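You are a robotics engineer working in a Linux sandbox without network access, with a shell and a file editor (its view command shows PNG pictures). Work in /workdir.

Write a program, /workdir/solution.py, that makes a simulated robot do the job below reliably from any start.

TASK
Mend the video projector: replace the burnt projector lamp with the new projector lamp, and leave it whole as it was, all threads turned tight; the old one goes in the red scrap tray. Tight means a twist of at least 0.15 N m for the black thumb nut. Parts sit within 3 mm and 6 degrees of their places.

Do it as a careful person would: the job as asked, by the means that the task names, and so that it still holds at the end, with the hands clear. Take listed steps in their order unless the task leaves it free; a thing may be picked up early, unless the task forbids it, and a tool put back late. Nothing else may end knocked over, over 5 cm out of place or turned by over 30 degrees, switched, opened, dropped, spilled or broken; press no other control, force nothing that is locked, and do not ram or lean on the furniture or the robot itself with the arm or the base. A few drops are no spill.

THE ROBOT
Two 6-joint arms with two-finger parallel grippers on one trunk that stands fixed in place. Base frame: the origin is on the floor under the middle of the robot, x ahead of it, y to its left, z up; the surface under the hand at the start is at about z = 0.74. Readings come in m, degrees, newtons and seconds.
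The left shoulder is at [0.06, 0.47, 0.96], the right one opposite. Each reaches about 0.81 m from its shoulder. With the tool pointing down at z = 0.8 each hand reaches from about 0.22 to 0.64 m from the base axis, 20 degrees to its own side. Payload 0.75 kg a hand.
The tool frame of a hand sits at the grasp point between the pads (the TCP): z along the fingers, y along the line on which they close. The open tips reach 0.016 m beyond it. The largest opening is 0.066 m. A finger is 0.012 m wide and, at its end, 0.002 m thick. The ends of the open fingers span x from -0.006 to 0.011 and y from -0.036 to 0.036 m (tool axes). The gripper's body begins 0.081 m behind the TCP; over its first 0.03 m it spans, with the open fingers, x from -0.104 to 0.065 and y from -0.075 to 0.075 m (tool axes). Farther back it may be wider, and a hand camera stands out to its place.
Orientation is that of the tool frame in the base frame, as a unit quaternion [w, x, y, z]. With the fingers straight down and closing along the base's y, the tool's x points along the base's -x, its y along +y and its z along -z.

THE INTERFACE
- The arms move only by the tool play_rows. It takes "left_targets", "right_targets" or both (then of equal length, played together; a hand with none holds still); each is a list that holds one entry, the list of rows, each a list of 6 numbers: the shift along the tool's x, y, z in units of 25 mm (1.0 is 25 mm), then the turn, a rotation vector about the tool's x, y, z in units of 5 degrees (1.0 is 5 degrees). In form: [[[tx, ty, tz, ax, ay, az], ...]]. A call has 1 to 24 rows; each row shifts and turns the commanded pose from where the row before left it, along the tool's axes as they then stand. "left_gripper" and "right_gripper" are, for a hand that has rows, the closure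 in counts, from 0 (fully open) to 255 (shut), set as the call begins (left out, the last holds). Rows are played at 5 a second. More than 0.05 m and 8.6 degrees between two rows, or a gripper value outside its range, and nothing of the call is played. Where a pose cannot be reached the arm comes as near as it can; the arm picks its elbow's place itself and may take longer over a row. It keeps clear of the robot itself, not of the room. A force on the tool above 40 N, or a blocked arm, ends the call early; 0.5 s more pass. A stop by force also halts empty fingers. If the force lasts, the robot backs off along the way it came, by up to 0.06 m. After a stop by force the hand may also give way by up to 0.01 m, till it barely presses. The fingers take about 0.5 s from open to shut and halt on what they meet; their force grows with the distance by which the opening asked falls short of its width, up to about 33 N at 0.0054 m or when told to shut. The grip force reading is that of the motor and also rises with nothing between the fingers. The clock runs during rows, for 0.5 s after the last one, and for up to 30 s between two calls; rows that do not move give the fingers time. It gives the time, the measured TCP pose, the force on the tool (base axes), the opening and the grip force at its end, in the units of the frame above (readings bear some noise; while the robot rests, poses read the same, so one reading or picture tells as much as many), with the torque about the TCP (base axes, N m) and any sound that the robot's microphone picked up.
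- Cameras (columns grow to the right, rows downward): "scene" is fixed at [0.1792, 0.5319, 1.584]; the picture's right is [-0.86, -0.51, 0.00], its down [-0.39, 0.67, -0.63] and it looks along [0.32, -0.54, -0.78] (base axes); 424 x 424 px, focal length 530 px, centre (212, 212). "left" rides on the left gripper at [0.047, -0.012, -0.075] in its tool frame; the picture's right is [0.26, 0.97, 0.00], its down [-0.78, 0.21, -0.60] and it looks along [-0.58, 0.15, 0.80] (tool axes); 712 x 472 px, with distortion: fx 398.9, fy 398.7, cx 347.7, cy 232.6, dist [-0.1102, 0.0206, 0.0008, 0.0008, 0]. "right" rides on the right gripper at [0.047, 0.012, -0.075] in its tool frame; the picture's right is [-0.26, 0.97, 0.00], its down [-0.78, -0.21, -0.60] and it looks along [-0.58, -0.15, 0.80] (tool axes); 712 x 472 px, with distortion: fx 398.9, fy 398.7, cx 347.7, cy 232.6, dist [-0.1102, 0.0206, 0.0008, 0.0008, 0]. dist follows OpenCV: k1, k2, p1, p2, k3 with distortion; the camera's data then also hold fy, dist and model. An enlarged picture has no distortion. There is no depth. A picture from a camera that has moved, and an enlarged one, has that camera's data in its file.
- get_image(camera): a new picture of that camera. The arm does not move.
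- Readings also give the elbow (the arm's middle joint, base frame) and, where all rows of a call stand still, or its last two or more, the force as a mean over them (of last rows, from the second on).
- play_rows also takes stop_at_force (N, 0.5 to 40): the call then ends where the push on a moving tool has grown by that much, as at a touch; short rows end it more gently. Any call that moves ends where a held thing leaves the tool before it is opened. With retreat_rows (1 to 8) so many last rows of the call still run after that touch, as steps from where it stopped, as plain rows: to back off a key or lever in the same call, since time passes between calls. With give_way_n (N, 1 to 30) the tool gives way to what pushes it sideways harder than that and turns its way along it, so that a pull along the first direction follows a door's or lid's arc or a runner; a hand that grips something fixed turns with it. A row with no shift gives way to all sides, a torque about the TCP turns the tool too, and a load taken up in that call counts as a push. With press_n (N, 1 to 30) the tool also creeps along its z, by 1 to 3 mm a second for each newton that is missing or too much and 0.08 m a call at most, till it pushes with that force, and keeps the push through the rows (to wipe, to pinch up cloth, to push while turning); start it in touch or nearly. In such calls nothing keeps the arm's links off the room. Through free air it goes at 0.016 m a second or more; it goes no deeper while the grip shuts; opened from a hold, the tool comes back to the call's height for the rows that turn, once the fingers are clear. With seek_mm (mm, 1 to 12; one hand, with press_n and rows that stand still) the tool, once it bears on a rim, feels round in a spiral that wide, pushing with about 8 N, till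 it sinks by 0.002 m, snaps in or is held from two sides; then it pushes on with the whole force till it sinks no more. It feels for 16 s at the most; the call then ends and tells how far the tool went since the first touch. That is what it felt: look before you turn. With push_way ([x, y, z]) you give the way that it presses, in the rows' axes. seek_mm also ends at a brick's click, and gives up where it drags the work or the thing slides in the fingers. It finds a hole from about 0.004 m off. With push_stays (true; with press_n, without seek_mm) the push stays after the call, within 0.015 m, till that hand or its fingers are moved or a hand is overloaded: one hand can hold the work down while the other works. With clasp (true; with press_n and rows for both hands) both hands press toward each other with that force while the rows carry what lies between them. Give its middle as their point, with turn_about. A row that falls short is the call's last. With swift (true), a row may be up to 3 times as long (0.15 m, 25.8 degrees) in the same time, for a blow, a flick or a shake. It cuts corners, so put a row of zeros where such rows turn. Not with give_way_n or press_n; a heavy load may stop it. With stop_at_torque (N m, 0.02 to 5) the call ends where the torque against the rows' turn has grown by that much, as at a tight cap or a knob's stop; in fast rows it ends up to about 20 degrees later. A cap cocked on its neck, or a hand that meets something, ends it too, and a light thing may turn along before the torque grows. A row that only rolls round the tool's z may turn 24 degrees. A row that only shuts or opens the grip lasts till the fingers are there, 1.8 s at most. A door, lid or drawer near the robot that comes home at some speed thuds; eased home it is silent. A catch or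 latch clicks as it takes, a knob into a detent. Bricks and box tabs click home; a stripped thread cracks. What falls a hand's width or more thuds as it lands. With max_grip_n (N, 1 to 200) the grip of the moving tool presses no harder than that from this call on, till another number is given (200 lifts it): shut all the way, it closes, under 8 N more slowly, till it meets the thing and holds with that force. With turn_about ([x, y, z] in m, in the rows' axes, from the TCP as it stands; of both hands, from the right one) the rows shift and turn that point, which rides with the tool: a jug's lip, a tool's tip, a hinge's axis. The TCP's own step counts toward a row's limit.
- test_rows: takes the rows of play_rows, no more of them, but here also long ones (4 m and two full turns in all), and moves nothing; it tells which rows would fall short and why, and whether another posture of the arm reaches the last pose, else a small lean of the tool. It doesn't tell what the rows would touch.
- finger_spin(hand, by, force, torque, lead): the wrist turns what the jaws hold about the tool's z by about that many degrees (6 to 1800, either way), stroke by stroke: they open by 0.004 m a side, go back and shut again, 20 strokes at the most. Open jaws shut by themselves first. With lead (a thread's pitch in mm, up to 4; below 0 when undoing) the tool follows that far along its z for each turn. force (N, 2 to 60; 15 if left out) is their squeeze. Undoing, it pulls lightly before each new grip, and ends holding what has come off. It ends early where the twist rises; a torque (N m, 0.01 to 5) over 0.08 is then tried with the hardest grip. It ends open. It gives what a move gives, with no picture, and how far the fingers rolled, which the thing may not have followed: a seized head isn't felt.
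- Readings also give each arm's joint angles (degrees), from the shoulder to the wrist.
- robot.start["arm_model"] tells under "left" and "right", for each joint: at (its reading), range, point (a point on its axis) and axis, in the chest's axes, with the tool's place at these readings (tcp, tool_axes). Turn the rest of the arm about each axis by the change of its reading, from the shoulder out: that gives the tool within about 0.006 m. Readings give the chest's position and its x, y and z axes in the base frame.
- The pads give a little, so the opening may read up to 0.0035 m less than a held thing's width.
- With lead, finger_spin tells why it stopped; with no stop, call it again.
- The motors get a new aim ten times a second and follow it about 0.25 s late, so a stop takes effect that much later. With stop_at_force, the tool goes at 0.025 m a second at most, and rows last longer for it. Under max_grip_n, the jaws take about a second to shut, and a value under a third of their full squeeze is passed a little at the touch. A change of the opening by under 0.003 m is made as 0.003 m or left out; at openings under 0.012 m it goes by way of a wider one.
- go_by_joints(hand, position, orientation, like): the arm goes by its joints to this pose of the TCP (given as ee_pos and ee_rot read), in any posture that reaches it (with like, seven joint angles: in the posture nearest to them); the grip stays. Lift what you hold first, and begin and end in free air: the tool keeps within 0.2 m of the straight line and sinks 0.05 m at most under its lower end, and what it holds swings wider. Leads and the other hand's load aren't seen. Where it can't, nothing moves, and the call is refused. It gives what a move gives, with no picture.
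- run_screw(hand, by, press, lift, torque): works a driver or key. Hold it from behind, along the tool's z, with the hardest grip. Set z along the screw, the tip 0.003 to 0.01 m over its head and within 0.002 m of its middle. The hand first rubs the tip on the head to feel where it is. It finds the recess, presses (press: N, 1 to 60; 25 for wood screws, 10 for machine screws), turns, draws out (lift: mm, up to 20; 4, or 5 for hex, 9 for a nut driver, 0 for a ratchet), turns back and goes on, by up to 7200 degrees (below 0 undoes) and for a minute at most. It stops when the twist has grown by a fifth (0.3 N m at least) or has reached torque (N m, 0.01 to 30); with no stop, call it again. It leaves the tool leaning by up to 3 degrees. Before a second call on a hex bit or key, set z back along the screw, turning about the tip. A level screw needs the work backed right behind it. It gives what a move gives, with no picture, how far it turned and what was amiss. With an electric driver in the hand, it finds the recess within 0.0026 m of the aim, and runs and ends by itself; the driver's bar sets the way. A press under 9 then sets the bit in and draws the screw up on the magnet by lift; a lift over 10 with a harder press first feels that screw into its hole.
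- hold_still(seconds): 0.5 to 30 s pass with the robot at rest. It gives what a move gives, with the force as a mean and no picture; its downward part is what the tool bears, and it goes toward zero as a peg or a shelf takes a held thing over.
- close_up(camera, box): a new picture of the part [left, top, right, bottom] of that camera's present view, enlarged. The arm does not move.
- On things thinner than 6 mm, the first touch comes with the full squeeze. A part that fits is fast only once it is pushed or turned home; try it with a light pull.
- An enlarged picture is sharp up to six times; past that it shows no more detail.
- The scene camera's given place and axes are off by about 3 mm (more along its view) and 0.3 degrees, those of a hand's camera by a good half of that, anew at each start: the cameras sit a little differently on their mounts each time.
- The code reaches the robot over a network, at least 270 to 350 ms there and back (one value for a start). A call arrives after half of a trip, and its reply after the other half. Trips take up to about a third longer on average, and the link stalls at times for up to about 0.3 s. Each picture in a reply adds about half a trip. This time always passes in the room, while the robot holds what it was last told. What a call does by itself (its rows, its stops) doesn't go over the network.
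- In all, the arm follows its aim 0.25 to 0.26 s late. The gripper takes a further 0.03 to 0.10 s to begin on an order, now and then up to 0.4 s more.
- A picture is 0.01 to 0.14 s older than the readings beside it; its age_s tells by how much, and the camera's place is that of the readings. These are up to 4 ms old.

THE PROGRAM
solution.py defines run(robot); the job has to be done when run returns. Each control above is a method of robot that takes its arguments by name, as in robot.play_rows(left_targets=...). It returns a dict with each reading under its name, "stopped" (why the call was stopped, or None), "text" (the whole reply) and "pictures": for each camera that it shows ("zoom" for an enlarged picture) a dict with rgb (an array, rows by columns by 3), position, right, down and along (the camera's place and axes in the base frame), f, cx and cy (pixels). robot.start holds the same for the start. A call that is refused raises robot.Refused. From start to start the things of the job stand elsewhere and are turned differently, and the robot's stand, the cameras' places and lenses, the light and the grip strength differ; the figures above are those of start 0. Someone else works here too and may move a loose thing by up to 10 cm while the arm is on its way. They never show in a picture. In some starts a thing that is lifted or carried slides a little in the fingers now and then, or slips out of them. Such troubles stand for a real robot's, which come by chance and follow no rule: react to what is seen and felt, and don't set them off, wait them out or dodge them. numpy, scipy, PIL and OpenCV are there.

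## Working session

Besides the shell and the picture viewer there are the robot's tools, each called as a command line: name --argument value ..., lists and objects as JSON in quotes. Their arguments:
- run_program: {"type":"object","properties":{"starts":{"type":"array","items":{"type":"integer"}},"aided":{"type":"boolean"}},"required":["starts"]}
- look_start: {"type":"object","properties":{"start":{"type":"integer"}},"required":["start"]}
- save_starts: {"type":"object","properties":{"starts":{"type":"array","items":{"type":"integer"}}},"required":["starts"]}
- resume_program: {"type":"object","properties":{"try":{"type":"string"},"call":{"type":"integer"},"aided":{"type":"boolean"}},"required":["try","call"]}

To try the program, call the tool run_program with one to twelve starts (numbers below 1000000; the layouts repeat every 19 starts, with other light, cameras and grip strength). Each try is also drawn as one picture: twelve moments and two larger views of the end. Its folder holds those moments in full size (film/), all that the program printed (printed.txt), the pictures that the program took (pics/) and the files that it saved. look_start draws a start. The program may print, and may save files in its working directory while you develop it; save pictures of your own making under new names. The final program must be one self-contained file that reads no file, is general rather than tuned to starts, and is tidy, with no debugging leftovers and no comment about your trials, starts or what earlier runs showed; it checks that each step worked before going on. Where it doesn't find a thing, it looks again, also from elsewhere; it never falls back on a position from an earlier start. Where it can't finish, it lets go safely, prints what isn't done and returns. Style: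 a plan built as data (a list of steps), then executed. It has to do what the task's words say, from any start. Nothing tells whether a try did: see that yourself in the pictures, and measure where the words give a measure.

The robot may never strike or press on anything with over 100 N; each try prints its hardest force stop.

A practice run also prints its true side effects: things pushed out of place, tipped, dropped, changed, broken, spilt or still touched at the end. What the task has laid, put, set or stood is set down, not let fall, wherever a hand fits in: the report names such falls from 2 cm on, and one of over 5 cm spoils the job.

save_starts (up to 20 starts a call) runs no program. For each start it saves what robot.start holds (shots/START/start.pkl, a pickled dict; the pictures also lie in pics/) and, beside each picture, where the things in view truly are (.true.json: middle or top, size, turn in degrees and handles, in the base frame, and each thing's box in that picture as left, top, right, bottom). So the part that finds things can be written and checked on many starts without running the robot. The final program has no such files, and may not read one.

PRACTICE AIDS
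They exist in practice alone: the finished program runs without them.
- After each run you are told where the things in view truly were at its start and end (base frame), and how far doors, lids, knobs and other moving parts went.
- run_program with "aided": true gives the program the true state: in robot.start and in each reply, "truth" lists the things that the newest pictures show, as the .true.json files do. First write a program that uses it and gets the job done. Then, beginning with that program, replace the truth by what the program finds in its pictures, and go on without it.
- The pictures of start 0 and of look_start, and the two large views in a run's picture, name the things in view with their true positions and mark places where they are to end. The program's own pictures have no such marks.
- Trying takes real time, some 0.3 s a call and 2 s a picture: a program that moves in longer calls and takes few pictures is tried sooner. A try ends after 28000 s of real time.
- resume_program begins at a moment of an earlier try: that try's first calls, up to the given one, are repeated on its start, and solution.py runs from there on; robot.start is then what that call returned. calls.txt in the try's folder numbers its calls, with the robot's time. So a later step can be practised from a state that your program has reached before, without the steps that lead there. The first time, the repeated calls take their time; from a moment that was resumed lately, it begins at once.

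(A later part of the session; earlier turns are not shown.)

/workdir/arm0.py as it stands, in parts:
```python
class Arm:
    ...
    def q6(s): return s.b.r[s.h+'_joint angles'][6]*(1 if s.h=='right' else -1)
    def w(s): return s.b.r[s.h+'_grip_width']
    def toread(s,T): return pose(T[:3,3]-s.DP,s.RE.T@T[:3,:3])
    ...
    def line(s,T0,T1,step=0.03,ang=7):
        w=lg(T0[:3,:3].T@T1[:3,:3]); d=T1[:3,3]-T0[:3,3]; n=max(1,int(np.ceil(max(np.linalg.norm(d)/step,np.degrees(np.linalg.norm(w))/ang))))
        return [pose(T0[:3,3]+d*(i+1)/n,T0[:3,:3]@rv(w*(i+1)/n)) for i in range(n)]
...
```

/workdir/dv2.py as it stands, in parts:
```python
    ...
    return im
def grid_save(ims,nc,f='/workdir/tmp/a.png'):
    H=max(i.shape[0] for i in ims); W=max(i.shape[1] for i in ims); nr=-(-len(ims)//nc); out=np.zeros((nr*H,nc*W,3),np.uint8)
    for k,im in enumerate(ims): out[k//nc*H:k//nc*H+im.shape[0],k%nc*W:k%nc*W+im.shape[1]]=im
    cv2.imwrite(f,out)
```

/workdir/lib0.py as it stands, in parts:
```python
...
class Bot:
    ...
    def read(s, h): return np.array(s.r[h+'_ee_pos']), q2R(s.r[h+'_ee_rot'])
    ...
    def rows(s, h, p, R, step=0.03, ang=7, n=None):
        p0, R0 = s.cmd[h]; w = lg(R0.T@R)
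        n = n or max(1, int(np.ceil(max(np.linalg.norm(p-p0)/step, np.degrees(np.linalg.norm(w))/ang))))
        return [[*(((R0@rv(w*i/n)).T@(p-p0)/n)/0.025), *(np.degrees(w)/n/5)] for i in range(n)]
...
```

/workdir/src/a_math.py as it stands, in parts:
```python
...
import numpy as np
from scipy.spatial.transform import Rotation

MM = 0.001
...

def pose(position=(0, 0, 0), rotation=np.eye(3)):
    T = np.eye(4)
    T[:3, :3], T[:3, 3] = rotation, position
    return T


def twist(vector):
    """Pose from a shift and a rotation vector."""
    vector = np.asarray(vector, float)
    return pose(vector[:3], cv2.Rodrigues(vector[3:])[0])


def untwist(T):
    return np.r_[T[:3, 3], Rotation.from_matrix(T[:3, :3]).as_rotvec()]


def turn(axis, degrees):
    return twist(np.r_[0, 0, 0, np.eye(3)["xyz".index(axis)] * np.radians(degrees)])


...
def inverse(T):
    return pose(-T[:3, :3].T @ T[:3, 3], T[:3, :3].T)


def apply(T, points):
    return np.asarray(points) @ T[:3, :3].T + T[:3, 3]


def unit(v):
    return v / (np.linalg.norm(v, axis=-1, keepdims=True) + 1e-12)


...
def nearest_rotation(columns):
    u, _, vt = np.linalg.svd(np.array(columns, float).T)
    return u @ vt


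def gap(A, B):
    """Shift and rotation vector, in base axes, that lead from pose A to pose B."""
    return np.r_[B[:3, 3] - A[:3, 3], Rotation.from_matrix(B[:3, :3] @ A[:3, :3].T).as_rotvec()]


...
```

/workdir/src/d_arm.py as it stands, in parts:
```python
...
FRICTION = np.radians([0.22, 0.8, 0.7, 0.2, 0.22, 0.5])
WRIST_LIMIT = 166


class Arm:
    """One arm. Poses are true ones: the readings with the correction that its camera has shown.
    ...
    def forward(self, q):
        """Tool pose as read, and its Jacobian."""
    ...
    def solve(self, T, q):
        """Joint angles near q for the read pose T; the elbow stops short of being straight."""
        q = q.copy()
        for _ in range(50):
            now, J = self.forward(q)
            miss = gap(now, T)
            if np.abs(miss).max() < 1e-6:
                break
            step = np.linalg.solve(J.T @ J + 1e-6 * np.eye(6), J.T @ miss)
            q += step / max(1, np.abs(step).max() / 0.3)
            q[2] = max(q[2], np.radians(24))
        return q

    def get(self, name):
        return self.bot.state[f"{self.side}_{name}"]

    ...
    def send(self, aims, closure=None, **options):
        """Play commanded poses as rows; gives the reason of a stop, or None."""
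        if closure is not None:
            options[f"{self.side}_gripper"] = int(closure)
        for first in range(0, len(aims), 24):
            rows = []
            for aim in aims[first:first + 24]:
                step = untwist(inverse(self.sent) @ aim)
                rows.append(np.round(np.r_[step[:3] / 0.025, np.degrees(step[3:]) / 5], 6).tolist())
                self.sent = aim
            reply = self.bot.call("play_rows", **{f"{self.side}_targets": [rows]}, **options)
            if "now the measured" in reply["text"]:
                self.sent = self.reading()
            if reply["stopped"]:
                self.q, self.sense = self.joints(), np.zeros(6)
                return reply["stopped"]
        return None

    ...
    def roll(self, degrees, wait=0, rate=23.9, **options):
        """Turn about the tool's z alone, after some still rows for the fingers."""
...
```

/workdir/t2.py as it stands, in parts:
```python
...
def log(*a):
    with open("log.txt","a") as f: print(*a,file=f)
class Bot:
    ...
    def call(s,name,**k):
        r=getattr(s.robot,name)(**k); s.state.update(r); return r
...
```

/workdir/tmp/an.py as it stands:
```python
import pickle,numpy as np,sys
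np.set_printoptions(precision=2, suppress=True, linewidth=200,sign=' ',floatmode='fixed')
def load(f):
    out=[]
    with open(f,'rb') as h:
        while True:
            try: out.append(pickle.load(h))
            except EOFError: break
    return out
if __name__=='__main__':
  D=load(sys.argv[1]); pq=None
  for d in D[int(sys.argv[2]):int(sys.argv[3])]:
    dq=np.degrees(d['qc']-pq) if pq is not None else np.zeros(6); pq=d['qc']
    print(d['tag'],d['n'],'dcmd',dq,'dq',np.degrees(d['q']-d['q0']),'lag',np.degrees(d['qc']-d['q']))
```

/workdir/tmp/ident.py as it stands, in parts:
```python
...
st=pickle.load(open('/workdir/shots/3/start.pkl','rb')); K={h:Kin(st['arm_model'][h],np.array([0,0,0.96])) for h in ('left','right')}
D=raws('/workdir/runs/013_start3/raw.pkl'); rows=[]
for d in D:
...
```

run_program --starts '[1,0]'

```text
start 1: the program crashed; ended at 2 s after 2 calls; force stops 0; side effects: none; picture: runs/015_start1/film.png
truly, at the start (base frame, m): new projector lamp middle [0.466, 0.241, 0.786], turned -51.0 degrees; grey lamp cover middle [0.447, -0.035, 0.848], turned -90.0 degrees; black thumb nut middle [0.447, 0.021, 0.858], turned -90.0 degrees; black thumb nut middle [0.447, -0.091, 0.858], turned -90.0 degrees; red scrap tray top [0.497, -0.225, 0.756], turned 90.0 degrees; video projector middle [0.439, 0.02, 0.807], turned -90.0 degrees; green polish jar middle [0.272, 0.362, 0.769], turned -90.0 degrees; blue screen spray middle [0.272, -0.34, 0.795], turned -90.0 degrees; red screen brush middle [0.268, 0.422, 0.785], turned -90.0 degrees; red scrap tray middle [0.497, -0.225, 0.766], turned -90.0 degrees; blue job board middle [0.507, 0.01, 0.746], turned -90.0 degrees; yellow swab tube middle [0.268, -0.398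, 0.78], turned -90.0 degrees; projector leaflet middle [0.682, 0.01, 0.885], turned -90.0 degrees
truly, at the end (base frame, m): new projector lamp middle [0.466, 0.241, 0.786], turned -51.0 degrees; grey lamp cover middle [0.447, -0.035, 0.848], turned -90.0 degrees; black thumb nut middle [0.447, 0.021, 0.858], turned -90.0 degrees; black thumb nut middle [0.447, -0.091, 0.858], turned -90.0 degrees; red scrap tray top [0.497, -0.225, 0.756], turned 90.0 degrees; green polish jar middle [0.272, 0.362, 0.769], turned -90.0 degrees; red screen brush middle [0.268, 0.422, 0.785], turned -90.0 degrees; video projector middle [0.439, 0.02, 0.807], turned -90.0 degrees; screen care caddy middle [0.452, 0.435, 0.755], turned -90.0 degrees; blue screen spray middle [0.272, -0.34, 0.795], turned -90.0 degrees; red scrap tray middle [0.497, -0.225, 0.766], turned -90.0 degrees; yellow swab tube middle [0.268, -0.398, 0.78], turned -90.0 degrees; blue job board middle [0.507, 0.01, 0.746], turned -90.0 degrees
Traceback (most recent call last):
  File "solution.py", line 335, in run
    T=leaned(A,np.array(P)+[0,0,0.02]); A.move(T); T=A.sent
                                        ~~~~~~^^^
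  File "solution.py", line 276, in move
    return self.follow(self.route(T, step), **options)
           ~~~~~~~~~~~^^^^^^^^^^^^^^^^^^^^^^^^^^^^^^^^
  File "solution.py", line 252, in follow
    stopped = self.send(aims, **options)
  File "solution.py", line 313, in send
    q0=s.joints(); r=_send(s,aims,closure,**k)
                     ~~~~~^^^^^^^^^^^^^^^^^^^^
  File "solution.py", line 231, in send
    reply = self.bot.call("play_rows", **{f"{self.side}_targets": [rows]}, **options)
  File "solution.py", line 310, in call
    r=getattr(s.robot,name)(**k); s.state.update(r); return r
Refused: row 8 steps farther than a row can; nothing moved

start 0: the program crashed; ended at 3 s after 2 calls; force stops 0; side effects: none; picture: runs/015_start0/film.png
truly, at the start (base frame, m): new projector lamp middle [0.446, 0.273, 0.786], turned 65.0 degrees; grey lamp cover middle [0.447, -0.035, 0.848], turned -90.0 degrees; black thumb nut middle [0.447, 0.021, 0.858], turned -90.0 degrees; black thumb nut middle [0.447, -0.091, 0.858], turned -90.0 degrees; red scrap tray top [0.497, -0.225, 0.756], turned 90.0 degrees; video projector middle [0.439, 0.02, 0.807], turned -90.0 degrees; blue screen spray middle [0.272, -0.34, 0.795], turned -90.0 degrees; red scrap tray middle [0.497, -0.225, 0.766], turned -90.0 degrees; yellow swab tube middle [0.268, -0.398, 0.78], turned -90.0 degrees; green polish jar middle [0.272, 0.362, 0.769], turned -90.0 degrees; blue job board middle [0.507, 0.01, 0.746], turned -90.0 degrees; purple screen cloth middle [0.413, -0.4, 0.759], its own corners [[0.345, -0.31, 0.759], [0.418, -0.392, 0.741], [0.466, -0.446, 0.741], [0.441, -0.297, 0.74]], 24% lying open; red screen brush middle [0.268, 0.422, 0.785], turned -90.0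 degrees; orange dust blower middle [0.582, -0.355, 0.792], turned -90.0 degrees; projector leaflet middle [0.682, 0.01, 0.885], turned -90.0 degrees
truly, at the end (base frame, m): new projector lamp middle [0.446, 0.273, 0.786], turned 65.0 degrees; grey lamp cover middle [0.447, -0.035, 0.848], turned -90.0 degrees; black thumb nut middle [0.447, 0.021, 0.858], turned -90.0 degrees; black thumb nut middle [0.447, -0.091, 0.858], turned -90.0 degrees; red scrap tray top [0.497, -0.225, 0.756], turned 90.0 degrees; green polish jar middle [0.272, 0.362, 0.769], turned -90.0 degrees; red screen brush middle [0.268, 0.422, 0.785], turned -90.0 degrees; video projector middle [0.439, 0.02, 0.807], turned -90.0 degrees; blue screen spray middle [0.272, -0.34, 0.795], turned -90.0 degrees; screen care caddy middle [0.452, 0.435, 0.755], turned -90.0 degrees; red scrap tray middle [0.497, -0.225, 0.766], turned -90.0 degrees; yellow swab tube middle [0.268, -0.398, 0.78], turned -90.0 degrees; blue job board middle [0.507, 0.01, 0.746], turned -90.0 degrees; purple screen cloth middle [0.413, -0.4, 0.759], its own corners [[0.345, -0.31, 0.759], [0.418, -0.392, 0.741], [0.466, -0.446, 0.741], [0.441, -0.297, 0.74]], 24% lying open; orange dust blower middle [0.582, -0.355, 0.792], turned -90.0 degrees; projector leaflet middle [0.682, 0.01, 0.885], turned -90.0 degrees
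Traceback (most recent call last):
  File "solution.py", line 335, in run
    T=leaned(A,np.array(P)+[0,0,0.02]); A.move(T); T=A.sent
                                        ~~~~~~^^^
  File "solution.py", line 276, in move
    return self.follow(self.route(T, step), **options)
           ~~~~~~~~~~~^^^^^^^^^^^^^^^^^^^^^^^^^^^^^^^^
  File "solution.py", line 252, in follow
    stopped = self.send(aims, **options)
  File "solution.py", line 313, in send
    q0=s.joints(); r=_send(s,aims,closure,**k)
                     ~~~~~^^^^^^^^^^^^^^^^^^^^
  File "solution.py", line 231, in send
    reply = self.bot.call("play_rows", **{f"{self.side}_targets": [rows]}, **options)
  File "solution.py", line 310, in call
    r=getattr(s.robot,name)(**k); s.state.update(r); return r
Refused: row 7 steps farther than a row can; nothing moved
```

```bash
cd /workdir && python3 - <<'E'
s=open('src/d_arm.py').read()
old=s[s.index("            miss = gap(now, T)\n"):s.index("    def get(self, name)")]
new='''            J, miss = J * LEVER[:, None], gap(now, T) * LEVER
            step = np.linalg.solve(J.T @ J + 1e-7 * np.eye(6), J.T @ miss)
            if q[2] + step[2] < STRAIGHT:
                bend = max(STRAIGHT - q[2], -0.3)
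                step = np.insert(np.linalg.lstsq(np.delete(J, 2, 1), miss - J[:, 2] * bend, rcond=None)[0], 2, bend)
            q += step / max(1, np.abs(step).max() / 0.3)
            if np.abs(step).max() < 1e-5:
                break
        return q

'''
s=s.replace(old,new)
s=s.replace("WRIST_LIMIT = 166\n","LEVER = np.array([1, 1, 1, 0.3, 0.3, 0.3])\nSTRAIGHT = np.radians(26)\nWRIST_LIMIT = 166\n")
old=s[s.index("        for first in range(0, len(aims), 24):"):s.index("            reply = self.bot.call(\"play_rows\"")]
new='''        rows = []
        for aim in aims:
            step = untwist(inverse(self.sent) @ aim)
            limit = 23.95 if np.abs(step[:5]).max() < 1e-7 else 8.5
            count = int(max(np.linalg.norm(step[:3]) / 0.049, np.degrees(np.linalg.norm(step[3:])) / limit)) + 1
            for i in range(count):
                shift = twist(step * i / count)[:3, :3].T @ step[:3]
                rows.append(np.round(np.r_[shift / 0.025, np.degrees(step[3:]) / 5] / count, 6).tolist())
            self.sent = aim
        for first in range(0, len(rows), 24):
'''
s=s.replace(old,new).replace('''{f"{self.side}_targets": [rows]}''','''{f"{self.side}_targets": [rows[first:first + 24]]}''')
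open('src/d_arm.py','w').write(s)
E
cat vis0.py src/a_math.py src/d_arm.py t2.py > solution.py
```

```text
(no output)
```

run_program --starts '[1]'

```text
start 1: the program ran to its end; ended at 129 s after 89 calls; force stops 0; side effects: none; picture: runs/016_start1/film.png
truly, at the start (base frame, m): new projector lamp middle [0.466, 0.241, 0.786], turned -51.0 degrees; grey lamp cover middle [0.447, -0.035, 0.848], turned -90.0 degrees; black thumb nut middle [0.447, 0.021, 0.858], turned -90.0 degrees; black thumb nut middle [0.447, -0.091, 0.858], turned -90.0 degrees; red scrap tray top [0.497, -0.225, 0.756], turned 90.0 degrees; video projector middle [0.439, 0.02, 0.807], turned -90.0 degrees; green polish jar middle [0.272, 0.362, 0.769], turned -90.0 degrees; blue screen spray middle [0.272, -0.34, 0.795], turned -90.0 degrees; red screen brush middle [0.268, 0.422, 0.785], turned -90.0 degrees; red scrap tray middle [0.497, -0.225, 0.766], turned -90.0 degrees; blue job board middle [0.507, 0.01, 0.746], turned -90.0 degrees; yellow swab tube middle [0.268, -0.398, 0.78], turned -90.0 degrees; projector leaflet middle [0.682, 0.01, 0.885], turned -90.0 degrees
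truly, at the end (base frame, m): new projector lamp middle [0.466, 0.241, 0.786], turned -51.0 degrees; grey lamp cover middle [0.447, -0.035, 0.848], turned -90.0 degrees; black thumb nut middle [0.447, -0.091, 0.858], turned -90.0 degrees; red scrap tray top [0.497, -0.225, 0.756], turned 90.0 degrees; red scrap tray middle [0.497, -0.225, 0.766], turned -90.0 degrees; video projector middle [0.439, 0.02, 0.807], turned -90.0 degrees; green polish jar middle [0.272, 0.362, 0.769], turned -90.0 degrees; red screen brush middle [0.268, 0.422, 0.785], turned -90.0 degrees; blue job board middle [0.507, 0.01, 0.746], turned -90.0 degrees; purple screen cloth middle [0.413, -0.4, 0.759], its own corners [[0.345, -0.309, 0.759], [0.418, -0.391, 0.741], [0.466, -0.445, 0.741], [0.441, -0.297, 0.74]], 24% lying open; orange dust blower middle [0.582, -0.355, 0.792], turned -90.0 degrees; projector leaflet middle [0.682, 0.01, 0.885], turned -90.0 degrees; screen care caddy middle [0.452, 0.435, 0.755], turned -90.0 degrees
```

```bash
cd /workdir && cat > tmp/an2.py <<'E'
import sys; sys.path.insert(0,'tmp')
from an import *
D=load(sys.argv[1]); pq=None; S=[1,2,4]
for d in D:
    dq=np.degrees(d['qc']-pq) if pq is not None else np.zeros(6); pq=d['qc']
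    print(d['tag'],f"{d['t']:5.1f}",'dq',np.degrees(d['q']-d['q0'])[S],'lag',np.degrees(d['qc']-d['q'])[S],round(np.degrees(d['q'][2])))
E
python3 tmp/an2.py $(ls -d runs/*/ | tail -1)raw.pkl
```

```text
   1.7 dq [-22.65  39.67 -18.30] lag [-0.81  0.92 -0.36] 115
   4.5 dq [ 32.58 -27.34 -21.82] lag [-0.33  0.60 -0.94] 42
down   6.6 dq [ 0.28  4.33 -5.51] lag [-0.26  1.35 -0.86] 47
z1     7.7 dq [-0.01  0.12 -0.11] lag [-0.24  1.23 -0.75] 47
z1     8.8 dq [-0.02  0.11 -0.09] lag [-0.22  1.11 -0.66] 47
z6    10.9 dq [ 0.08 -0.11  0.18] lag [-0.30  1.22 -0.84] 47
up    13.0 dq [-0.27 -3.40  4.73] lag [-0.39 -0.46 -0.14] 43
z1    14.1 dq [ 0.12 -0.63  0.42] lag [-0.51  0.17 -0.56] 43
z1    15.2 dq [ 0.02 -0.08  0.06] lag [-0.53  0.25 -0.62] 43
z6    17.2 dq [ 0.07 -0.19  0.12] lag [-0.60  0.44 -0.74] 43
down  19.3 dq [ 0.07  4.73 -5.45] lag [-0.32  0.79 -0.72] 47
z1    20.5 dq [-0.04  0.13 -0.09] lag [-0.28  0.66 -0.63] 47
z1    21.6 dq [-0.02  0.07 -0.06] lag [-0.26  0.59 -0.57] 48
z6    23.6 dq [ 0.07 -0.09  0.11] lag [-0.33  0.68 -0.68] 47
up    25.7 dq [-0.13 -4.82  5.44] lag [-0.56  0.42 -0.69] 43
z1    26.7 dq [ 0.01 -0.22  0.12] lag [-0.57  0.64 -0.81] 42
z1    27.9 dq [ 0.05 -0.12  0.06] lag [-0.62  0.75 -0.87] 42
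z6    30.1 dq [ 0.08 -0.20  0.12] lag [-0.70  0.95 -1.00] 42
down  31.6 dq [-0.08  2.55 -2.96] lag [-0.55  1.15 -0.84] 45
ramp-  32.9 dq [ 0.02  0.23 -0.25] lag [-0.55  1.16 -0.86] 45
ramp-  34.2 dq [ 0.04  0.05 -0.25] lag [-0.57  1.37 -0.88] 45
ramp-  35.5 dq [ 0.01  0.22 -0.22] lag [-0.55  1.39 -0.92] 45
ramp-  36.9 dq [-0.00  0.65 -0.40] lag [-0.52  0.98 -0.79] 46
ramp-  38.1 dq [-0.00  0.53 -0.44] lag [-0.49  0.68 -0.62] 46
ramp-  39.4 dq [ 0.04 -0.04 -0.17] lag [-0.50  0.96 -0.70] 46
ramp-  40.8 dq [-0.04  0.30 -0.18] lag [-0.43  0.88 -0.79] 47
ramp-  42.0 dq [ 0.04  0.24 -0.46] lag [-0.44  0.87 -0.59] 47
ramp-  43.4 dq [ 0.01  0.22 -0.22] lag [-0.41  0.87 -0.62] 47
ramp-  44.6 dq [-0.04  0.46 -0.33] lag [-0.33  0.63 -0.54] 47
ramp+  45.9 dq [ 0.05 -0.10  0.30] lag [-0.44  0.44 -0.50] 47
ramp+  47.2 dq [ 0.00  0.07  0.26] lag [-0.49  0.08 -0.42] 47
ramp+  48.5 dq [ 0.01 -0.69  0.68] lag [-0.54  0.46 -0.75] 47
ramp+  49.8 dq [ 0.03 -0.08  0.22] lag [-0.61  0.24 -0.62] 47
ramp+  51.1 dq [-0.04 -0.50  0.54] lag [-0.61  0.43 -0.81] 46
ramp+  52.4 dq [ 0.04 -0.58  0.45] lag [-0.68  0.69 -0.91] 46
ramp+  53.7 dq [ 0.03 -0.56  0.52] lag [-0.74  0.91 -1.07] 45
ramp+  55.0 dq [-0.18  0.05  0.13] lag [-0.59  0.53 -0.84] 45
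ramp+  56.3 dq [ 0.07 -0.28  0.37] lag [-0.68  0.46 -0.84] 45
ramp+  57.5 dq [-0.08 -0.03  0.22] lag [-0.61  0.14 -0.70] 45
ramp+  58.8 dq [ 0.09 -0.86  0.67] lag [-0.72  0.64 -0.99] 44
ramp+  60.1 dq [-0.05 -0.05  0.11] lag [-0.67  0.33 -0.72] 44
ramp+  61.4 dq [-0.08 -0.97  0.65] lag [-0.59  0.92 -1.00] 43
ramp+  62.7 dq [ 0.01 -0.55  0.46] lag [-0.60  1.08 -1.07] 42
ramp+  64.0 dq [ 0.07 -0.22  0.39] lag [-0.66  0.91 -1.07] 42
ramp+  65.3 dq [ 0.02 -0.21  0.11] lag [-0.67  0.72 -0.79] 42
ramp+  67.2 dq [-21.86  35.81   1.43] lag [-1.31  1.21 -0.22] 78
down  69.3 dq [ 0.03  3.68 -4.61] lag [ 0.23  0.91 -0.57] 81
z1    70.4 dq [ 0.00  0.05 -0.06] lag [ 0.23  0.86 -0.51] 81
z1    71.5 dq [ 0.04 -0.02  0.06] lag [ 0.19  0.88 -0.58] 81
z6    73.6 dq [-0.04  0.11 -0.07] lag [ 0.24  0.77 -0.51] 82
up    75.7 dq [-0.36 -2.23  4.45] lag [-0.98 -0.39  0.00] 79
z1    76.8 dq [ 0.01 -0.09  0.08] lag [-0.99 -0.30 -0.08] 79
z1    77.9 dq [ 0.03 -0.15  0.12] lag [-1.02 -0.16 -0.20] 79
z6    80.1 dq [-0.10  0.03 -0.09] lag [-0.92 -0.18 -0.11] 79
down  82.2 dq [ 0.33  2.55 -4.75] lag [ 0.33  0.66 -0.33] 82
z1    83.4 dq [-0.01  0.08 -0.07] lag [ 0.34  0.58 -0.26] 82
z1    84.6 dq [ 0.04 -0.01  0.05] lag [ 0.30  0.59 -0.31] 82
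z6    86.7 dq [ 0.04  0.02  0.03] lag [ 0.26  0.57 -0.34] 82
up    88.8 dq [-0.37 -2.44  4.76] lag [-0.94 -0.37 -0.13] 79
z1    90.0 dq [-0.06  0.02 -0.04] lag [-0.88 -0.39 -0.09] 79
z1    91.0 dq [ 0.02 -0.13  0.11] lag [-0.90 -0.26 -0.21] 79
z6    93.1 dq [-0.12  0.07 -0.11] lag [-0.79 -0.33 -0.09] 79
down  94.7 dq [ 0.07  0.97 -2.34] lag [-0.13  0.48 -0.26] 80
ramp-  96.0 dq [-0.04  0.11 -0.23] lag [-0.00  0.53 -0.28] 80
ramp-  97.3 dq [ 0.08  0.27 -0.18] lag [ 0.00  0.43 -0.34] 81
ramp-  98.6 dq [-0.05  0.20 -0.31] lag [ 0.13  0.40 -0.28] 81
ramp- 100.0 dq [ 0.01  0.02 -0.03] lag [ 0.20  0.54 -0.49] 81
ramp- 101.2 dq [ 0.04  0.09 -0.29] lag [ 0.24  0.61 -0.44] 81
ramp- 102.6 dq [-0.03  0.09 -0.14] lag [ 0.36  0.69 -0.55] 81
ramp- 104.0 dq [ 0.03  0.13 -0.24] lag [ 0.41  0.72 -0.55] 81
ramp- 105.2 dq [ 0.08  0.05 -0.13] lag [ 0.42  0.82 -0.67] 81
ramp- 106.5 dq [-0.05  0.44 -0.39] lag [ 0.56  0.54 -0.52] 82
ramp- 107.9 dq [ 0.10  0.10 -0.20] lag [ 0.55  0.60 -0.57] 82
ramp+ 109.2 dq [ 0.06  0.08  0.02] lag [ 0.37  0.32 -0.27] 82
ramp+ 110.5 dq [-0.06  0.08  0.15] lag [ 0.31  0.03 -0.09] 82
ramp+ 111.8 dq [-0.00  0.04  0.45] lag [ 0.20 -0.22 -0.21] 82
ramp+ 113.1 dq [-0.04 -0.50  0.62] lag [ 0.12  0.06 -0.50] 81
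ramp+ 114.4 dq [ 0.02 -0.15  0.29] lag [-0.01 -0.00 -0.46] 81
ramp+ 115.7 dq [ 0.06 -0.13  0.24] lag [-0.18 -0.09 -0.37] 81
ramp+ 117.0 dq [ 0.01 -0.23  0.30] lag [-0.29 -0.08 -0.34] 81
ramp+ 118.3 dq [-0.10 -0.21  0.31] lag [-0.29 -0.10 -0.32] 81
ramp+ 119.7 dq [-0.03 -0.06  0.17] lag [-0.37 -0.27 -0.16] 81
ramp+ 120.9 dq [-0.08 -0.07  0.31] lag [-0.39 -0.43 -0.14] 81
ramp+ 122.3 dq [ 0.02 -0.16  0.29] lag [-0.52 -0.51 -0.10] 80
ramp+ 123.6 dq [-0.01 -0.50  0.35] lag [-0.60 -0.25 -0.11] 80
ramp+ 124.8 dq [ 0.10 -0.43  0.66] lag [-0.79 -0.07 -0.43] 79
ramp+ 126.1 dq [-0.05 -0.22  0.43] lag [-0.84 -0.09 -0.52] 79
ramp+ 127.5 dq [-0.20  0.13  0.07] lag [-0.73 -0.47 -0.25] 79
ramp+ 128.7 dq [-0.03 -0.36  0.39] lag [-0.79 -0.35 -0.31] 79
```

```bash
cd /workdir && cat > tmp/an3.py <<'E'
import sys; sys.path.insert(0,'tmp')
from an import *
exec(open('src/a_math.py').read()); exec(open('src/d_arm.py').read())
class O: pass
def arm(start,side):
    b=O(); b.robot=O(); b.robot.start=b.state=pickle.load(open(f'shots/{start}/start.pkl','rb')); return Arm(b,side)
if __name__=='__main__':
  A=arm(1,'right'); out=[]
  for d in load('runs/016_start1/raw.pkl')[1:]:
    C=A.forward(d['qc'])[0]; T=A.forward(d['q'])[0]; e=gap(C,T); r=unit(C[:2,3]-A.points[0][:2]); t=np.array([-r[1],r[0]])
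    out.append(f"{d['tag']:5s} {e[:2]@r*1e3:5.1f} {e[:2]@t*1e3:5.1f} {e[2]*1e3:5.1f} |{np.degrees(e[3:5]@t):5.1f} {np.degrees(e[3:5]@r):5.1f} {np.degrees(e[5]):5.1f}")
  for a,b in zip(out[:43],out[43:]): print(a,'      ',b)
E
python3 tmp/an3.py
```

```text
       -1.3   3.9  -0.7 |  0.7   0.2  -0.5        ramp+  -0.6   0.3  -3.5 |  0.7   0.3  -0.3
down    1.9   3.6   4.8 | -0.2   0.2  -0.1        ramp+   4.4  -0.8  -4.6 |  0.3   0.6  -0.4
z1      1.8   3.5   4.3 | -0.2   0.2  -0.1        down    2.8  -1.1   6.5 | -0.6   0.6  -0.2
z1      1.7   3.3   3.9 | -0.2   0.2  -0.1        z1      2.7  -1.1   6.2 | -0.6   0.6  -0.2
z6      1.5   3.2   3.5 | -0.1   0.2  -0.2        z1      2.5  -1.2   6.0 | -0.5   0.5  -0.2
up     -2.2   2.9  -7.1 |  1.0   0.2  -0.2        z6      2.3  -1.2   5.8 | -0.5   0.5  -0.2
z1     -1.6   2.8  -4.9 |  0.9   0.3  -0.2        up     -2.2  -1.3 -10.0 |  1.4   0.5  -0.2
z1     -1.5   2.7  -4.7 |  0.9   0.3  -0.2        z1     -2.1  -1.3  -9.6 |  1.4   0.5  -0.2
z6     -1.3   2.5  -4.4 |  0.9   0.3  -0.2        z1     -1.8  -1.0  -9.1 |  1.4   0.5  -0.2
down    0.3   2.6   0.8 |  0.2   0.2  -0.2        z6     -1.6  -1.2  -8.4 |  1.2   0.5  -0.2
z1      0.1   2.6   0.5 |  0.2   0.2  -0.2        down    2.4  -1.0   6.0 | -0.7   0.5  -0.2
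z1      0.0   2.6   0.3 |  0.2   0.2  -0.2        z1      2.3  -1.0   5.7 | -0.7   0.5  -0.2
z6     -0.0   2.4  -0.0 |  0.3   0.3  -0.2        z1      2.1  -1.2   5.4 | -0.6   0.4  -0.2
up     -1.2   2.2  -4.0 |  0.8   0.2  -0.2        z6      1.9  -1.2   5.0 | -0.5   0.5  -0.2
z1     -0.9   1.8  -2.9 |  0.7   0.3  -0.2        up     -2.5  -1.1  -9.6 |  1.4   0.4  -0.2
z1     -0.7   1.8  -2.8 |  0.7   0.3  -0.2        z1     -2.5  -1.0  -9.2 |  1.4   0.5  -0.2
z6     -0.5   1.7  -2.5 |  0.7   0.3  -0.2        z1     -2.3  -1.5  -8.7 |  1.4   0.5  -0.1
down    0.8   1.9   0.4 |  0.2   0.2  -0.2        z6     -2.1  -1.0  -8.1 |  1.2   0.5  -0.1
ramp-   0.9   2.1   0.5 |  0.2   0.2  -0.2        down    1.3  -1.1   1.4 | -0.1   0.4  -0.1
ramp-   1.5   2.1   1.5 |  0.1   0.2  -0.2        ramp-   1.6  -1.1   2.7 | -0.3   0.4  -0.1
ramp-   1.5   1.8   1.8 |  0.1   0.2  -0.2        ramp-   0.9  -1.3   2.2 | -0.1   0.4  -0.1
ramp-   0.5   1.9  -0.3 |  0.3   0.3  -0.2        ramp-   1.1  -1.3   3.1 | -0.3   0.4  -0.1
ramp-   0.0   1.6  -1.6 |  0.4   0.3  -0.2        ramp-   1.1  -1.3   4.4 | -0.3   0.4  -0.1
ramp-   0.7   1.6  -0.1 |  0.2   0.2  -0.2        ramp-   1.6  -1.4   5.1 | -0.4   0.4  -0.1
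ramp-   0.3   1.7   0.1 |  0.3   0.3  -0.2        ramp-   1.7  -1.3   6.4 | -0.5   0.5  -0.1
ramp-   0.9   1.4   0.1 |  0.2   0.3  -0.2        ramp-   1.9  -1.1   7.0 | -0.6   0.4  -0.1
ramp-   0.8   1.5   0.4 |  0.2   0.3  -0.2        ramp-   2.0  -1.1   7.6 | -0.6   0.4  -0.1
ramp-   0.2   1.5  -0.2 |  0.2   0.2  -0.2        ramp-   1.3  -1.0   7.3 | -0.6   0.4  -0.1
ramp+  -0.4   1.3  -2.4 |  0.5   0.3  -0.2        ramp-   1.4  -1.2   7.5 | -0.6   0.4  -0.1
ramp+  -1.6   1.2  -5.1 |  0.8   0.2  -0.3        ramp+   0.9  -1.0   4.6 | -0.4   0.4  -0.1
ramp+  -1.3   1.2  -3.6 |  0.8   0.2  -0.3        ramp+   0.1  -1.0   2.7 | -0.3   0.4  -0.1
ramp+  -1.7   1.1  -5.6 |  1.0   0.2  -0.2        ramp+  -1.7  -1.1   0.5 |  0.2   0.4  -0.1
ramp+  -1.7   1.0  -4.6 |  1.0   0.2  -0.3        ramp+  -1.3  -1.0   1.3 |  0.3   0.5  -0.1
ramp+  -1.1   1.0  -3.9 |  0.9   0.3  -0.3        ramp+  -1.6  -0.9  -0.1 |  0.5   0.5  -0.1
ramp+  -0.9   0.9  -3.3 |  0.9   0.3  -0.3        ramp+  -1.8  -0.8  -1.9 |  0.6   0.5  -0.1
ramp+  -1.4   1.0  -3.8 |  0.9   0.3  -0.2        ramp+  -1.8  -1.0  -2.8 |  0.7   0.4  -0.1
ramp+  -1.7   0.9  -5.2 |  1.1   0.3  -0.2        ramp+  -1.8  -0.9  -2.9 |  0.7   0.4  -0.1
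ramp+  -2.2   0.9  -6.3 |  1.2   0.2  -0.2        ramp+  -2.1  -0.9  -4.4 |  0.8   0.5  -0.1
ramp+  -1.5   0.7  -4.6 |  1.1   0.3  -0.2        ramp+  -2.8  -1.1  -5.4 |  1.0   0.5  -0.1
ramp+  -1.7   0.7  -5.8 |  1.1   0.3  -0.2        ramp+  -3.0  -1.2  -6.8 |  1.1   0.5  -0.1
ramp+  -0.6   0.6  -1.6 |  0.7   0.2  -0.3        ramp+  -1.8  -1.1  -6.2 |  1.0   0.5  -0.1
ramp+  -0.3   0.6  -0.7 |  0.6   0.3  -0.3        ramp+  -2.1  -1.1  -6.8 |  1.3   0.4  -0.1
ramp+  -0.9   0.6  -2.5 |  0.8   0.2  -0.3        ramp+  -2.5  -1.3  -7.3 |  1.5   0.4  -0.1
```

```bash
cd /workdir && cat > src/b_shapes.py <<'E'


# ---------------------------------------------------------------- shapes (in mm, origin under the middle)

DARK, LIGHT, RED, YELLOW, EITHER = range(5)
CUES = np.float32([[-1, -1, -1], [1, 1, 1], [2, -1, -1], [1, 1, -2], [1, 1, 1]]) / 3
Z = np.array([0.0, 0.0, 1.0])


def oblong(x0, x1, y0, y1):
    return [(x0, y0), (x1, y0), (x1, y1), (x0, y1)]


def circle(radius, x=0, y=0, sides=16):
    return [(x + radius * np.cos(a), y + radius * np.sin(a)) for a in np.arange(sides) * 2 * np.pi / sides]


def edge(a, b, inward, cue, face=Z, other=-Z, spacing=3):
    """Samples of an edge; it shows where just one of its two faces is turned to the camera."""
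    count = max(1, round(np.linalg.norm(b - a) / spacing))
    return [np.r_[(a + (b - a) * (i + 0.5) / count) * MM, unit(b - a), inward, face, other, cue] for i in range(count)]


def walls(corners, z):
    """Ends and outward normal of each side of a counterclockwise polygon."""
    points = np.array([(x, y, z) for x, y in corners], float)
    return [(a, b, unit(np.cross(b - a, Z))) for a, b in zip(points, np.roll(points, -1, 0))]


def patch(corners, z, cue, spacing=3):
    """Outline of a level patch that stands out from its surroundings by the cue."""
    return [sample for a, b, out in walls(corners, z) for sample in edge(a, b, -out, cue, spacing=spacing)]


def prism(corners, bottom, top, cue):
    """Silhouette of an upright prism."""
    sides, rise, samples = walls(corners, bottom), Z * (top - bottom), []
    for (a, b, out), (_, _, before) in zip(sides, sides[-1:] + sides):
        samples += edge(a, b, Z - out, cue, out, -Z) + edge(a + rise, b + rise, -Z - out, cue, out, Z)
        samples += edge(a, a + rise, -out - before, cue, out, before)
    return samples


def hull(points):
    return ConvexHull(np.array(points) * MM).equations


def block(corners, bottom, top):
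    """A solid that hides edges, slightly shrunk so that it spares its own."""
    return hull([(x, y, z) for x, y in corners for z in (bottom, top)]) + [0, 0, 0, 0.3 * MM]


def fingers(opening):
    outline = [(8, 0, 17), (8, 3.5, 17), (-3, 0, 20), (-3, 3.5, 20), (15, 0, -20), (16, 19, -20),
               (22, 0, -45), (22, 32, -45), (-23, 0, -42), (-23, 32, -42)]
    return [hull([(x, side * (y + opening / MM / 2 - 1), z) for x, y, z in outline]) for side in (-1, 1)]


class Shape:
    """Edges to look for, solids that hide edges, and the turn in degrees after which it looks the same."""

    def __init__(self, edges, solids, period=360):
        self.edges, self.solids, self.period = np.array(edges), solids, period
        self.middle = self.edges[:, :3].mean(0)


STUD, STUD_TOP = 56, 33
ARROW = [(18.5, -17), (24.5, -17), (24.5, 2), (30, 2), (21.5, 19), (13, 2), (18.5, 2)]
LAMP_BODY, LAMP_HANDLE = oblong(-35, 35, -29, 29), oblong(-29, -18, -15, 15)
LAMP_SOLIDS = [block(LAMP_BODY, 0, 52), block(LAMP_HANDLE, 52, 67)]
CASE = oblong(-95, 95, -85, 195)

PROJECTOR = Shape(
    patch(CASE, 0, LIGHT, 6) + patch(oblong(-39, 39, -33, 33), 0, DARK, 2)
    + patch([(-30, 37.5), (-13, 37.5), (-21.5, 51.5)], 0, RED, 2) + patch(oblong(-88, -54, -68, 68), 0, YELLOW),
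    [block(CASE, -78, 0)])
COVER = Shape(
    patch(oblong(-48, 48, -72, 72), 21, EITHER)
    + [s for y in (-36, -29, -22, -15, 15, 22, 29, 36) for s in patch(oblong(-30, 30, y - 1.5, y + 1.5), 21, DARK, 4)],
    [block(oblong(-48, 48, -72, 72), 0, 21), block(oblong(-28, 28, -6, 6), 21, 36)], 180)
BAR = Shape(
    prism(oblong(-8, 8, -64, 64), 0, 6, RED),
    [block(oblong(-8, 8, -64, 64), 0, 6), block(oblong(-7, 7, -20, 20), 6, 17.5)], 180)
NUT = Shape(prism(circle(12.2, sides=24), 0, 14, DARK), [block(circle(12), 0, 14)], 0)
NEW_LAMP = Shape(
    prism(LAMP_BODY, 0, 52, DARK) + patch(oblong(11, 32, -24, 24), 52, LIGHT, 2) + patch(ARROW, 52, RED, 2), LAMP_SOLIDS)
OLD_LAMP = Shape(prism(LAMP_BODY, 0, 52, RED) + patch(ARROW, 52, RED, 2), LAMP_SOLIDS)
TRAY = Shape(prism(oblong(-62.5, 62.5, -62.5, 62.5), 0, 28, RED), [], 90)
E
cat > src/c_vision.py <<'E'


# ---------------------------------------------------------------- pictures

def sample(image, pixels):
    pixels = pixels.astype(np.float32)
    return cv2.remap(image, pixels[..., 0], pixels[..., 1], cv2.INTER_LINEAR, borderMode=cv2.BORDER_REPLICATE)


def hides(planes, eye, points):
    """Which points a convex solid hides from the eye."""
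    rate = (points - eye) @ planes[:, :3].T + 1e-12
    reach = -(planes[:, :3] @ eye + planes[:, 3]) / rate
    enters, leaves = np.where(rate < 0, reach, -np.inf).max(1), np.where(rate > 0, reach, np.inf).min(1)
    return (enters < leaves) & (enters < 1) & (leaves > 0)


class View:
    """A picture with its camera. Solids, given with their poses, hide what is looked for."""

    def __init__(self, picture, place=np.eye(4)):
        self.image = cv2.GaussianBlur(picture["rgb"].astype(np.float32), (0, 0), 0.8) + 14
        self.size = np.array(self.image.shape[1::-1])
        self.focal = np.array([picture["f"], picture.get("fy", picture["f"])])
        self.centre = np.array([picture["cx"], picture["cy"]])
        self.dist = np.array(picture.get("dist", np.zeros(5)), float)
        axes = nearest_rotation([picture["right"], picture["down"], picture["along"]])
        self.pose = place @ pose(picture["position"], axes)
        self.eye = self.pose[:3, 3]
        self.solids, self.maps = [], {}

    def pixels(self, points):
        local = (points - self.eye) @ self.pose[:3, :3]
        x, y = np.clip(local[..., :2] / np.maximum(local[..., 2:], 1e-3), -2, 2).T
        k1, k2, p1, p2, _ = self.dist
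        r = x * x + y * y
        k = 1 + k1 * r + k2 * r * r
        bent = [x * k + 2 * p1 * x * y + p2 * (r + 2 * x * x), y * k + p1 * (r + 2 * y * y) + 2 * p2 * x * y]
        return np.array(bent).T * self.focal + self.centre

    def ray(self, pixel):
        flat = cv2.undistortPoints(((pixel - self.centre) / self.focal).reshape(1, 1, 2), np.eye(3), self.dist)
        return self.pose[:3, :3] @ np.append(flat, 1)

    def edges(self, shape, T, margin=-4):
        """The samples of a shape at T that should show: points, pixels, inward normals and cues."""
        E, eye = shape.edges, apply(inverse(T), self.eye)
        sight = eye - E[:, :3]
        E = E[(sight * E[:, 9:12]).sum(1) * (sight * E[:, 12:15]).sum(1) < 0]
        points = apply(T, E[:, :3])
        pixels = self.pixels(points)
        shown = ((pixels > -margin) & (pixels < self.size + margin)).all(1)
        for place, solid in [(T, own) for own in shape.solids] + self.solids * (margin < 0):
            back = inverse(place)
            shown &= ~hides(solid, apply(back, self.eye), apply(back, points))
        E, points, pixels = E[shown], points[shown], pixels[shown]
        along, inward = (self.pixels(points + 1e-4 * E[:, i:i + 3] @ T[:3, :3].T) - pixels for i in (3, 6))
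        normals = unit(along[:, ::-1] * [-1, 1])
        normals *= np.where((normals * inward).sum(1) < 0, -1, 1)[:, None]
        return E[:, :3], pixels, normals, E[:, 15].astype(int)

    def evidence(self, cue, sector, stride, pad):
        """How much each pixel looks like an edge of one cue and direction."""
        if cue not in self.maps:
            level = cv2.GaussianBlur(np.log(self.image) @ CUES[cue], (0, 0), 0.5 * stride)
            self.maps[cue] = [cv2.Sobel(level, cv2.CV_32F, dx, 1 - dx)[::stride, ::stride] / 8 for dx in (1, 0)]
        if (cue, sector, pad) not in self.maps:
            gx, gy = self.maps[cue]
            strength = np.hypot(gx, gy) + 1e-6
            match = (gx * np.cos(sector * np.pi / 12) + gy * np.sin(sector * np.pi / 12)) / strength
            match = np.abs(match) if cue == EITHER else np.maximum(match, 0)
            match = (match ** 6 * strength ** 2 / (strength ** 2 + 0.025 ** 2)).astype(np.float32)
            self.maps[cue, sector, pad] = np.pad(cv2.GaussianBlur(match, (0, 0), 0.8), pad)
        return self.maps[cue, sector, pad]

    def slide(self, shape, T, radius):
        """Best place of a shape within some pixels of where T shows it: its score and its pose."""
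        stride = 2 if self.size[0] > 500 else 1
        _, pixels, normals, cues = self.edges(shape, T, radius / 2)
        if len(pixels) < 12:
            return 0, T
        pick = slice(None, None, len(pixels) // 130 + 1)
        sectors = np.round(np.arctan2(normals[:, 1], normals[:, 0]) * 12 / np.pi).astype(int) % 24
        r = int(radius / stride)
        total = np.zeros((2 * r + 1, 2 * r + 1), np.float32)
        for (u, v), cue, sector in zip(np.round(pixels[pick] / stride).astype(int) + r + 2, cues[pick], sectors[pick]):
            total += self.evidence(cue, sector, stride, 2 * r + 2)[v:v + 2 * r + 1, u:u + 2 * r + 1]
        shift = (np.array(np.unravel_index(total.argmax(), total.shape))[::-1] - r) * stride
        depth = (apply(T, shape.middle) - self.eye) @ self.pose[:3, 2]
        moved = (self.ray(pixels.mean(0) + shift) - self.ray(pixels.mean(0))) * depth
        return total.max() / len(pixels[pick]), pose(moved) @ T

    def fit(self, shape, T, expected, pivot, spread):
        """Pull the edges of a shape at T onto those in the picture.

        The pose may differ from the expected one by a spread (mm, degrees) about the pivot's axes.
        Gives the pose, and the share and the number of samples that lie on an edge.
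        """
        stiffness = np.diag(1 / np.r_[np.array(spread[:3]) * MM, np.radians(spread[3:])] ** 2)
        back = inverse(pivot) @ expected
        state = untwist(inverse(pivot) @ T @ inverse(back))
        for reach in (7, 5, 4, 3, 2, 2, 2):
            points, pixels, normals, cues = self.edges(shape, pivot @ twist(state) @ back)
            if len(points) < 12:
                return T, 0, 0
            steps = np.arange(-reach - 1, reach + 1.1, 0.5)
            profile = sample(self.image, pixels[:, None] + steps[:, None] * normals[:, None])
            slope = ((profile[:, 2:] - profile[:, :-2]) / profile.mean(1)[:, None] * CUES[cues][:, None]).sum(2)
            slope = np.where(cues[:, None] == EITHER, np.abs(slope), slope)
            peak = np.clip(slope.argmax(1), 1, slope.shape[1] - 2)
            before, best, after = (slope[np.arange(len(peak)), peak + i] for i in (-1, 0, 1))
            bend = np.minimum(before - 2 * best + after, -1e-9)
            offset = steps[peak + 1] + np.clip(0.25 * (before - after) / bend, -0.5, 0.5)
            found = (best > 0.03) & (best >= before) & (best >= after)
            J = np.array([((self.pixels(apply(pivot @ twist(state + 1e-5 * axis) @ back, points)) - pixels)
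                           * normals).sum(1) / 1e-5 for axis in np.eye(6)]).T
            change = np.zeros(6)
            for _ in range(6):
                weight = 0.5 * found / (1 + ((offset - J @ change) / (0.2 * reach + 0.1)) ** 2)
                change = np.linalg.solve(J.T @ (J * weight[:, None]) + stiffness, J.T @ (weight * offset) - stiffness @ state)
            state = state + change
        good = found & (np.abs(offset - J @ change) < 1.2)
        return pivot @ twist(state) @ back, good.mean(), good.sum()

    def find(self, shape, expected, pivot, spread, radius, swing, roam=0):
        """Search round the expected pose: by pixels, by degrees of heading and by metres over the table."""
        middle = apply(expected, shape.middle)
        swing = min(swing, shape.period / 2)
        yaws = np.linspace(-swing, swing, 2 * int(np.ceil(swing / (3 if swing < 20 else 6))) + 1)
        tile = np.linalg.norm(middle - self.eye) * 1.2 * radius / self.focal[0]
        offsets = np.arange(-int(roam / tile + 0.5), int(roam / tile + 0.5) + 1) * tile
        heights = (0,) if roam or spread[2] < 3 else (-7 * MM, 0, 7 * MM)
        guesses = [self.slide(shape, pose((x, y, z)) @ expected @ turn("z", yaw), radius)
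                   for x in offsets for y in offsets for z in heights for yaw in yaws]
        fits = []
        for _, T in sorted(guesses, key=lambda guess: -guess[0])[:4]:
            if roam:
                way = apply(T, shape.middle) - self.eye
                T = self.slide(shape, pose(way * (middle[2] - self.eye[2] - way[2]) / way[2]) @ T, 12)[1]
            fits.append(self.fit(shape, T, pose(*T[:3, 3][None] * [1, 1, 0] + expected[:3, 3] * Z, T[:3, :3])
                                 if roam else expected, pivot, spread))
        return max(fits, key=lambda fit: fit[1] * fit[2] ** 0.3)
E
sed -i 's/^from scipy.spatial.transform import Rotation/from scipy.spatial import ConvexHull\nfrom scipy.spatial.transform import Rotation/' src/a_math.py
cat > dv3.py <<'E'
import pickle,time
for f in ('a_math','b_shapes','c_vision'): exec(open(f'/workdir/src/{f}.py').read())
np.set_printoptions(precision=2, suppress=True, linewidth=170)
def ldv(f,ck=None):
    d=pickle.load(open(f+'.pkl','rb')); h=d['cam']; r=d['r']
    R=pose(r[h+'_ee_pos'],Rotation.from_quat(np.roll(r[h+'_ee_rot'],-1)).as_matrix()); H=R
    if ck:
        a=pickle.load(open(ck,'rb'))['arms'][h]; H=pose(R[:3,3]+a['DP'],a['RE']@R[:3,:3])
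    v=View(d['pic'],H@inverse(R)); v.H=H; v.rgb=d['pic']['rgb']; v.r=r; v.w=r[h+'_grip_width']
    v.solids=[(H,s) for s in fingers(v.w)]; return v
def draw(v,shape,T,im=None,col=(0,255,0)):
    im=v.rgb[:,:,::-1].copy() if im is None else im
    for a in v.edges(shape,T)[1]: cv2.circle(im,(int(a[0]*16),int(a[1]*16)),14,col,-1,cv2.LINE_AA,4)
    return im
def rectv(v,T,z,x0,x1,y0,y1,s=6,grid=10):
    xs=x1-np.arange(int((x1-x0)*s))/s; ys=y1-np.arange(int((y1-y0)*s))/s
    X,Y=np.meshgrid(xs,ys,indexing='ij'); u=v.pixels(apply(T,np.stack([X,Y,np.full_like(X,z)],-1).reshape(-1,3)*1e-3)).astype(np.float32).reshape(*X.shape,2)
    im=cv2.remap(np.ascontiguousarray(v.rgb[:,:,::-1]),u[...,0],u[...,1],cv2.INTER_CUBIC)
    for g in range(-(-x0//grid)*grid,x1+1,grid):
        r=int((x1-g)*s); cv2.line(im,(0,r),(10,r),(0,255,0),1); cv2.putText(im,str(g),(12,r+4),0,0.35,(0,200,0),1)
        for gy in range(-(-y0//grid)*grid,y1+1,grid): cv2.circle(im,(int((y1-gy)*s),r),1,(0,255,0),-1)
    for g in range(-(-y0//grid)*grid,y1+1,grid):
        r=int((y1-g)*s); cv2.line(im,(r,0),(r,10),(0,255,0),1); cv2.putText(im,str(g),(r-8,22),0,0.35,(0,200,0),1)
    return im
def grid_save(ims,nc,sc=1,f='/workdir/tmp/a.png'):
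    H=max(i.shape[0] for i in ims); W=max(i.shape[1] for i in ims); nr=-(-len(ims)//nc); out=np.zeros((nr*H,nc*W,3),np.uint8)
    for k,im in enumerate(ims): out[k//nc*H:k//nc*H+im.shape[0],k%nc*W:k%nc*W+im.shape[1]]=im
    cv2.imwrite(f,cv2.resize(out,None,fx=sc,fy=sc,interpolation=cv2.INTER_AREA))
def show(T,E,H): 
    d=T@inverse(E); x=untwist(inverse(pose(H[:3,3]))@d@pose(H[:3,3])); return f"{x[:3]*1e3} {np.degrees(x[3:])}"
E
cat > tmp/v1.py <<'E'
exec(open('dv3.py').read())
W=pose((0.447,-0.135,0.83)); ims=[]
for n in ('w4','w5','w0','l0'):
    v=ldv('runs/013_start3/'+n,'runs/013_start3/ck_old.pkl'); t=time.time()
    T,s,c=v.find(PROJECTOR,W,pose(v.H[:3,3]),(30,30,6,3,3,10),50,6); print(n,show(T,W,v.H),s,c,time.time()-t)
    if n=='w4': r=rectv(v,T,0,-110,110,-100,210,3)
    if n=='l0': r2=rectv(v,T,0,-110,110,-100,210,3)
grid_save([r,r2],1)
E
python3 tmp/v1.py
```

```text
w4 [-2.86  0.84 -1.83] [-0.16 -0.82  0.7 ] 0.5315068493150685 194 0.14983129501342773
w5 [ 0.5  -0.31 -4.87] [ 0.68 -0.89  0.05] 0.6482213438735178 164 0.1303882598876953
w0 [-2.43 -4.33  0.84] [ 2.25 -0.89  0.55] 0.7682926829268293 126 0.11160802841186523
l0 [-1.59  2.9   1.49] [-0.84 -0.64 -0.46] 0.6571428571428571 184 0.11798238754272461
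```

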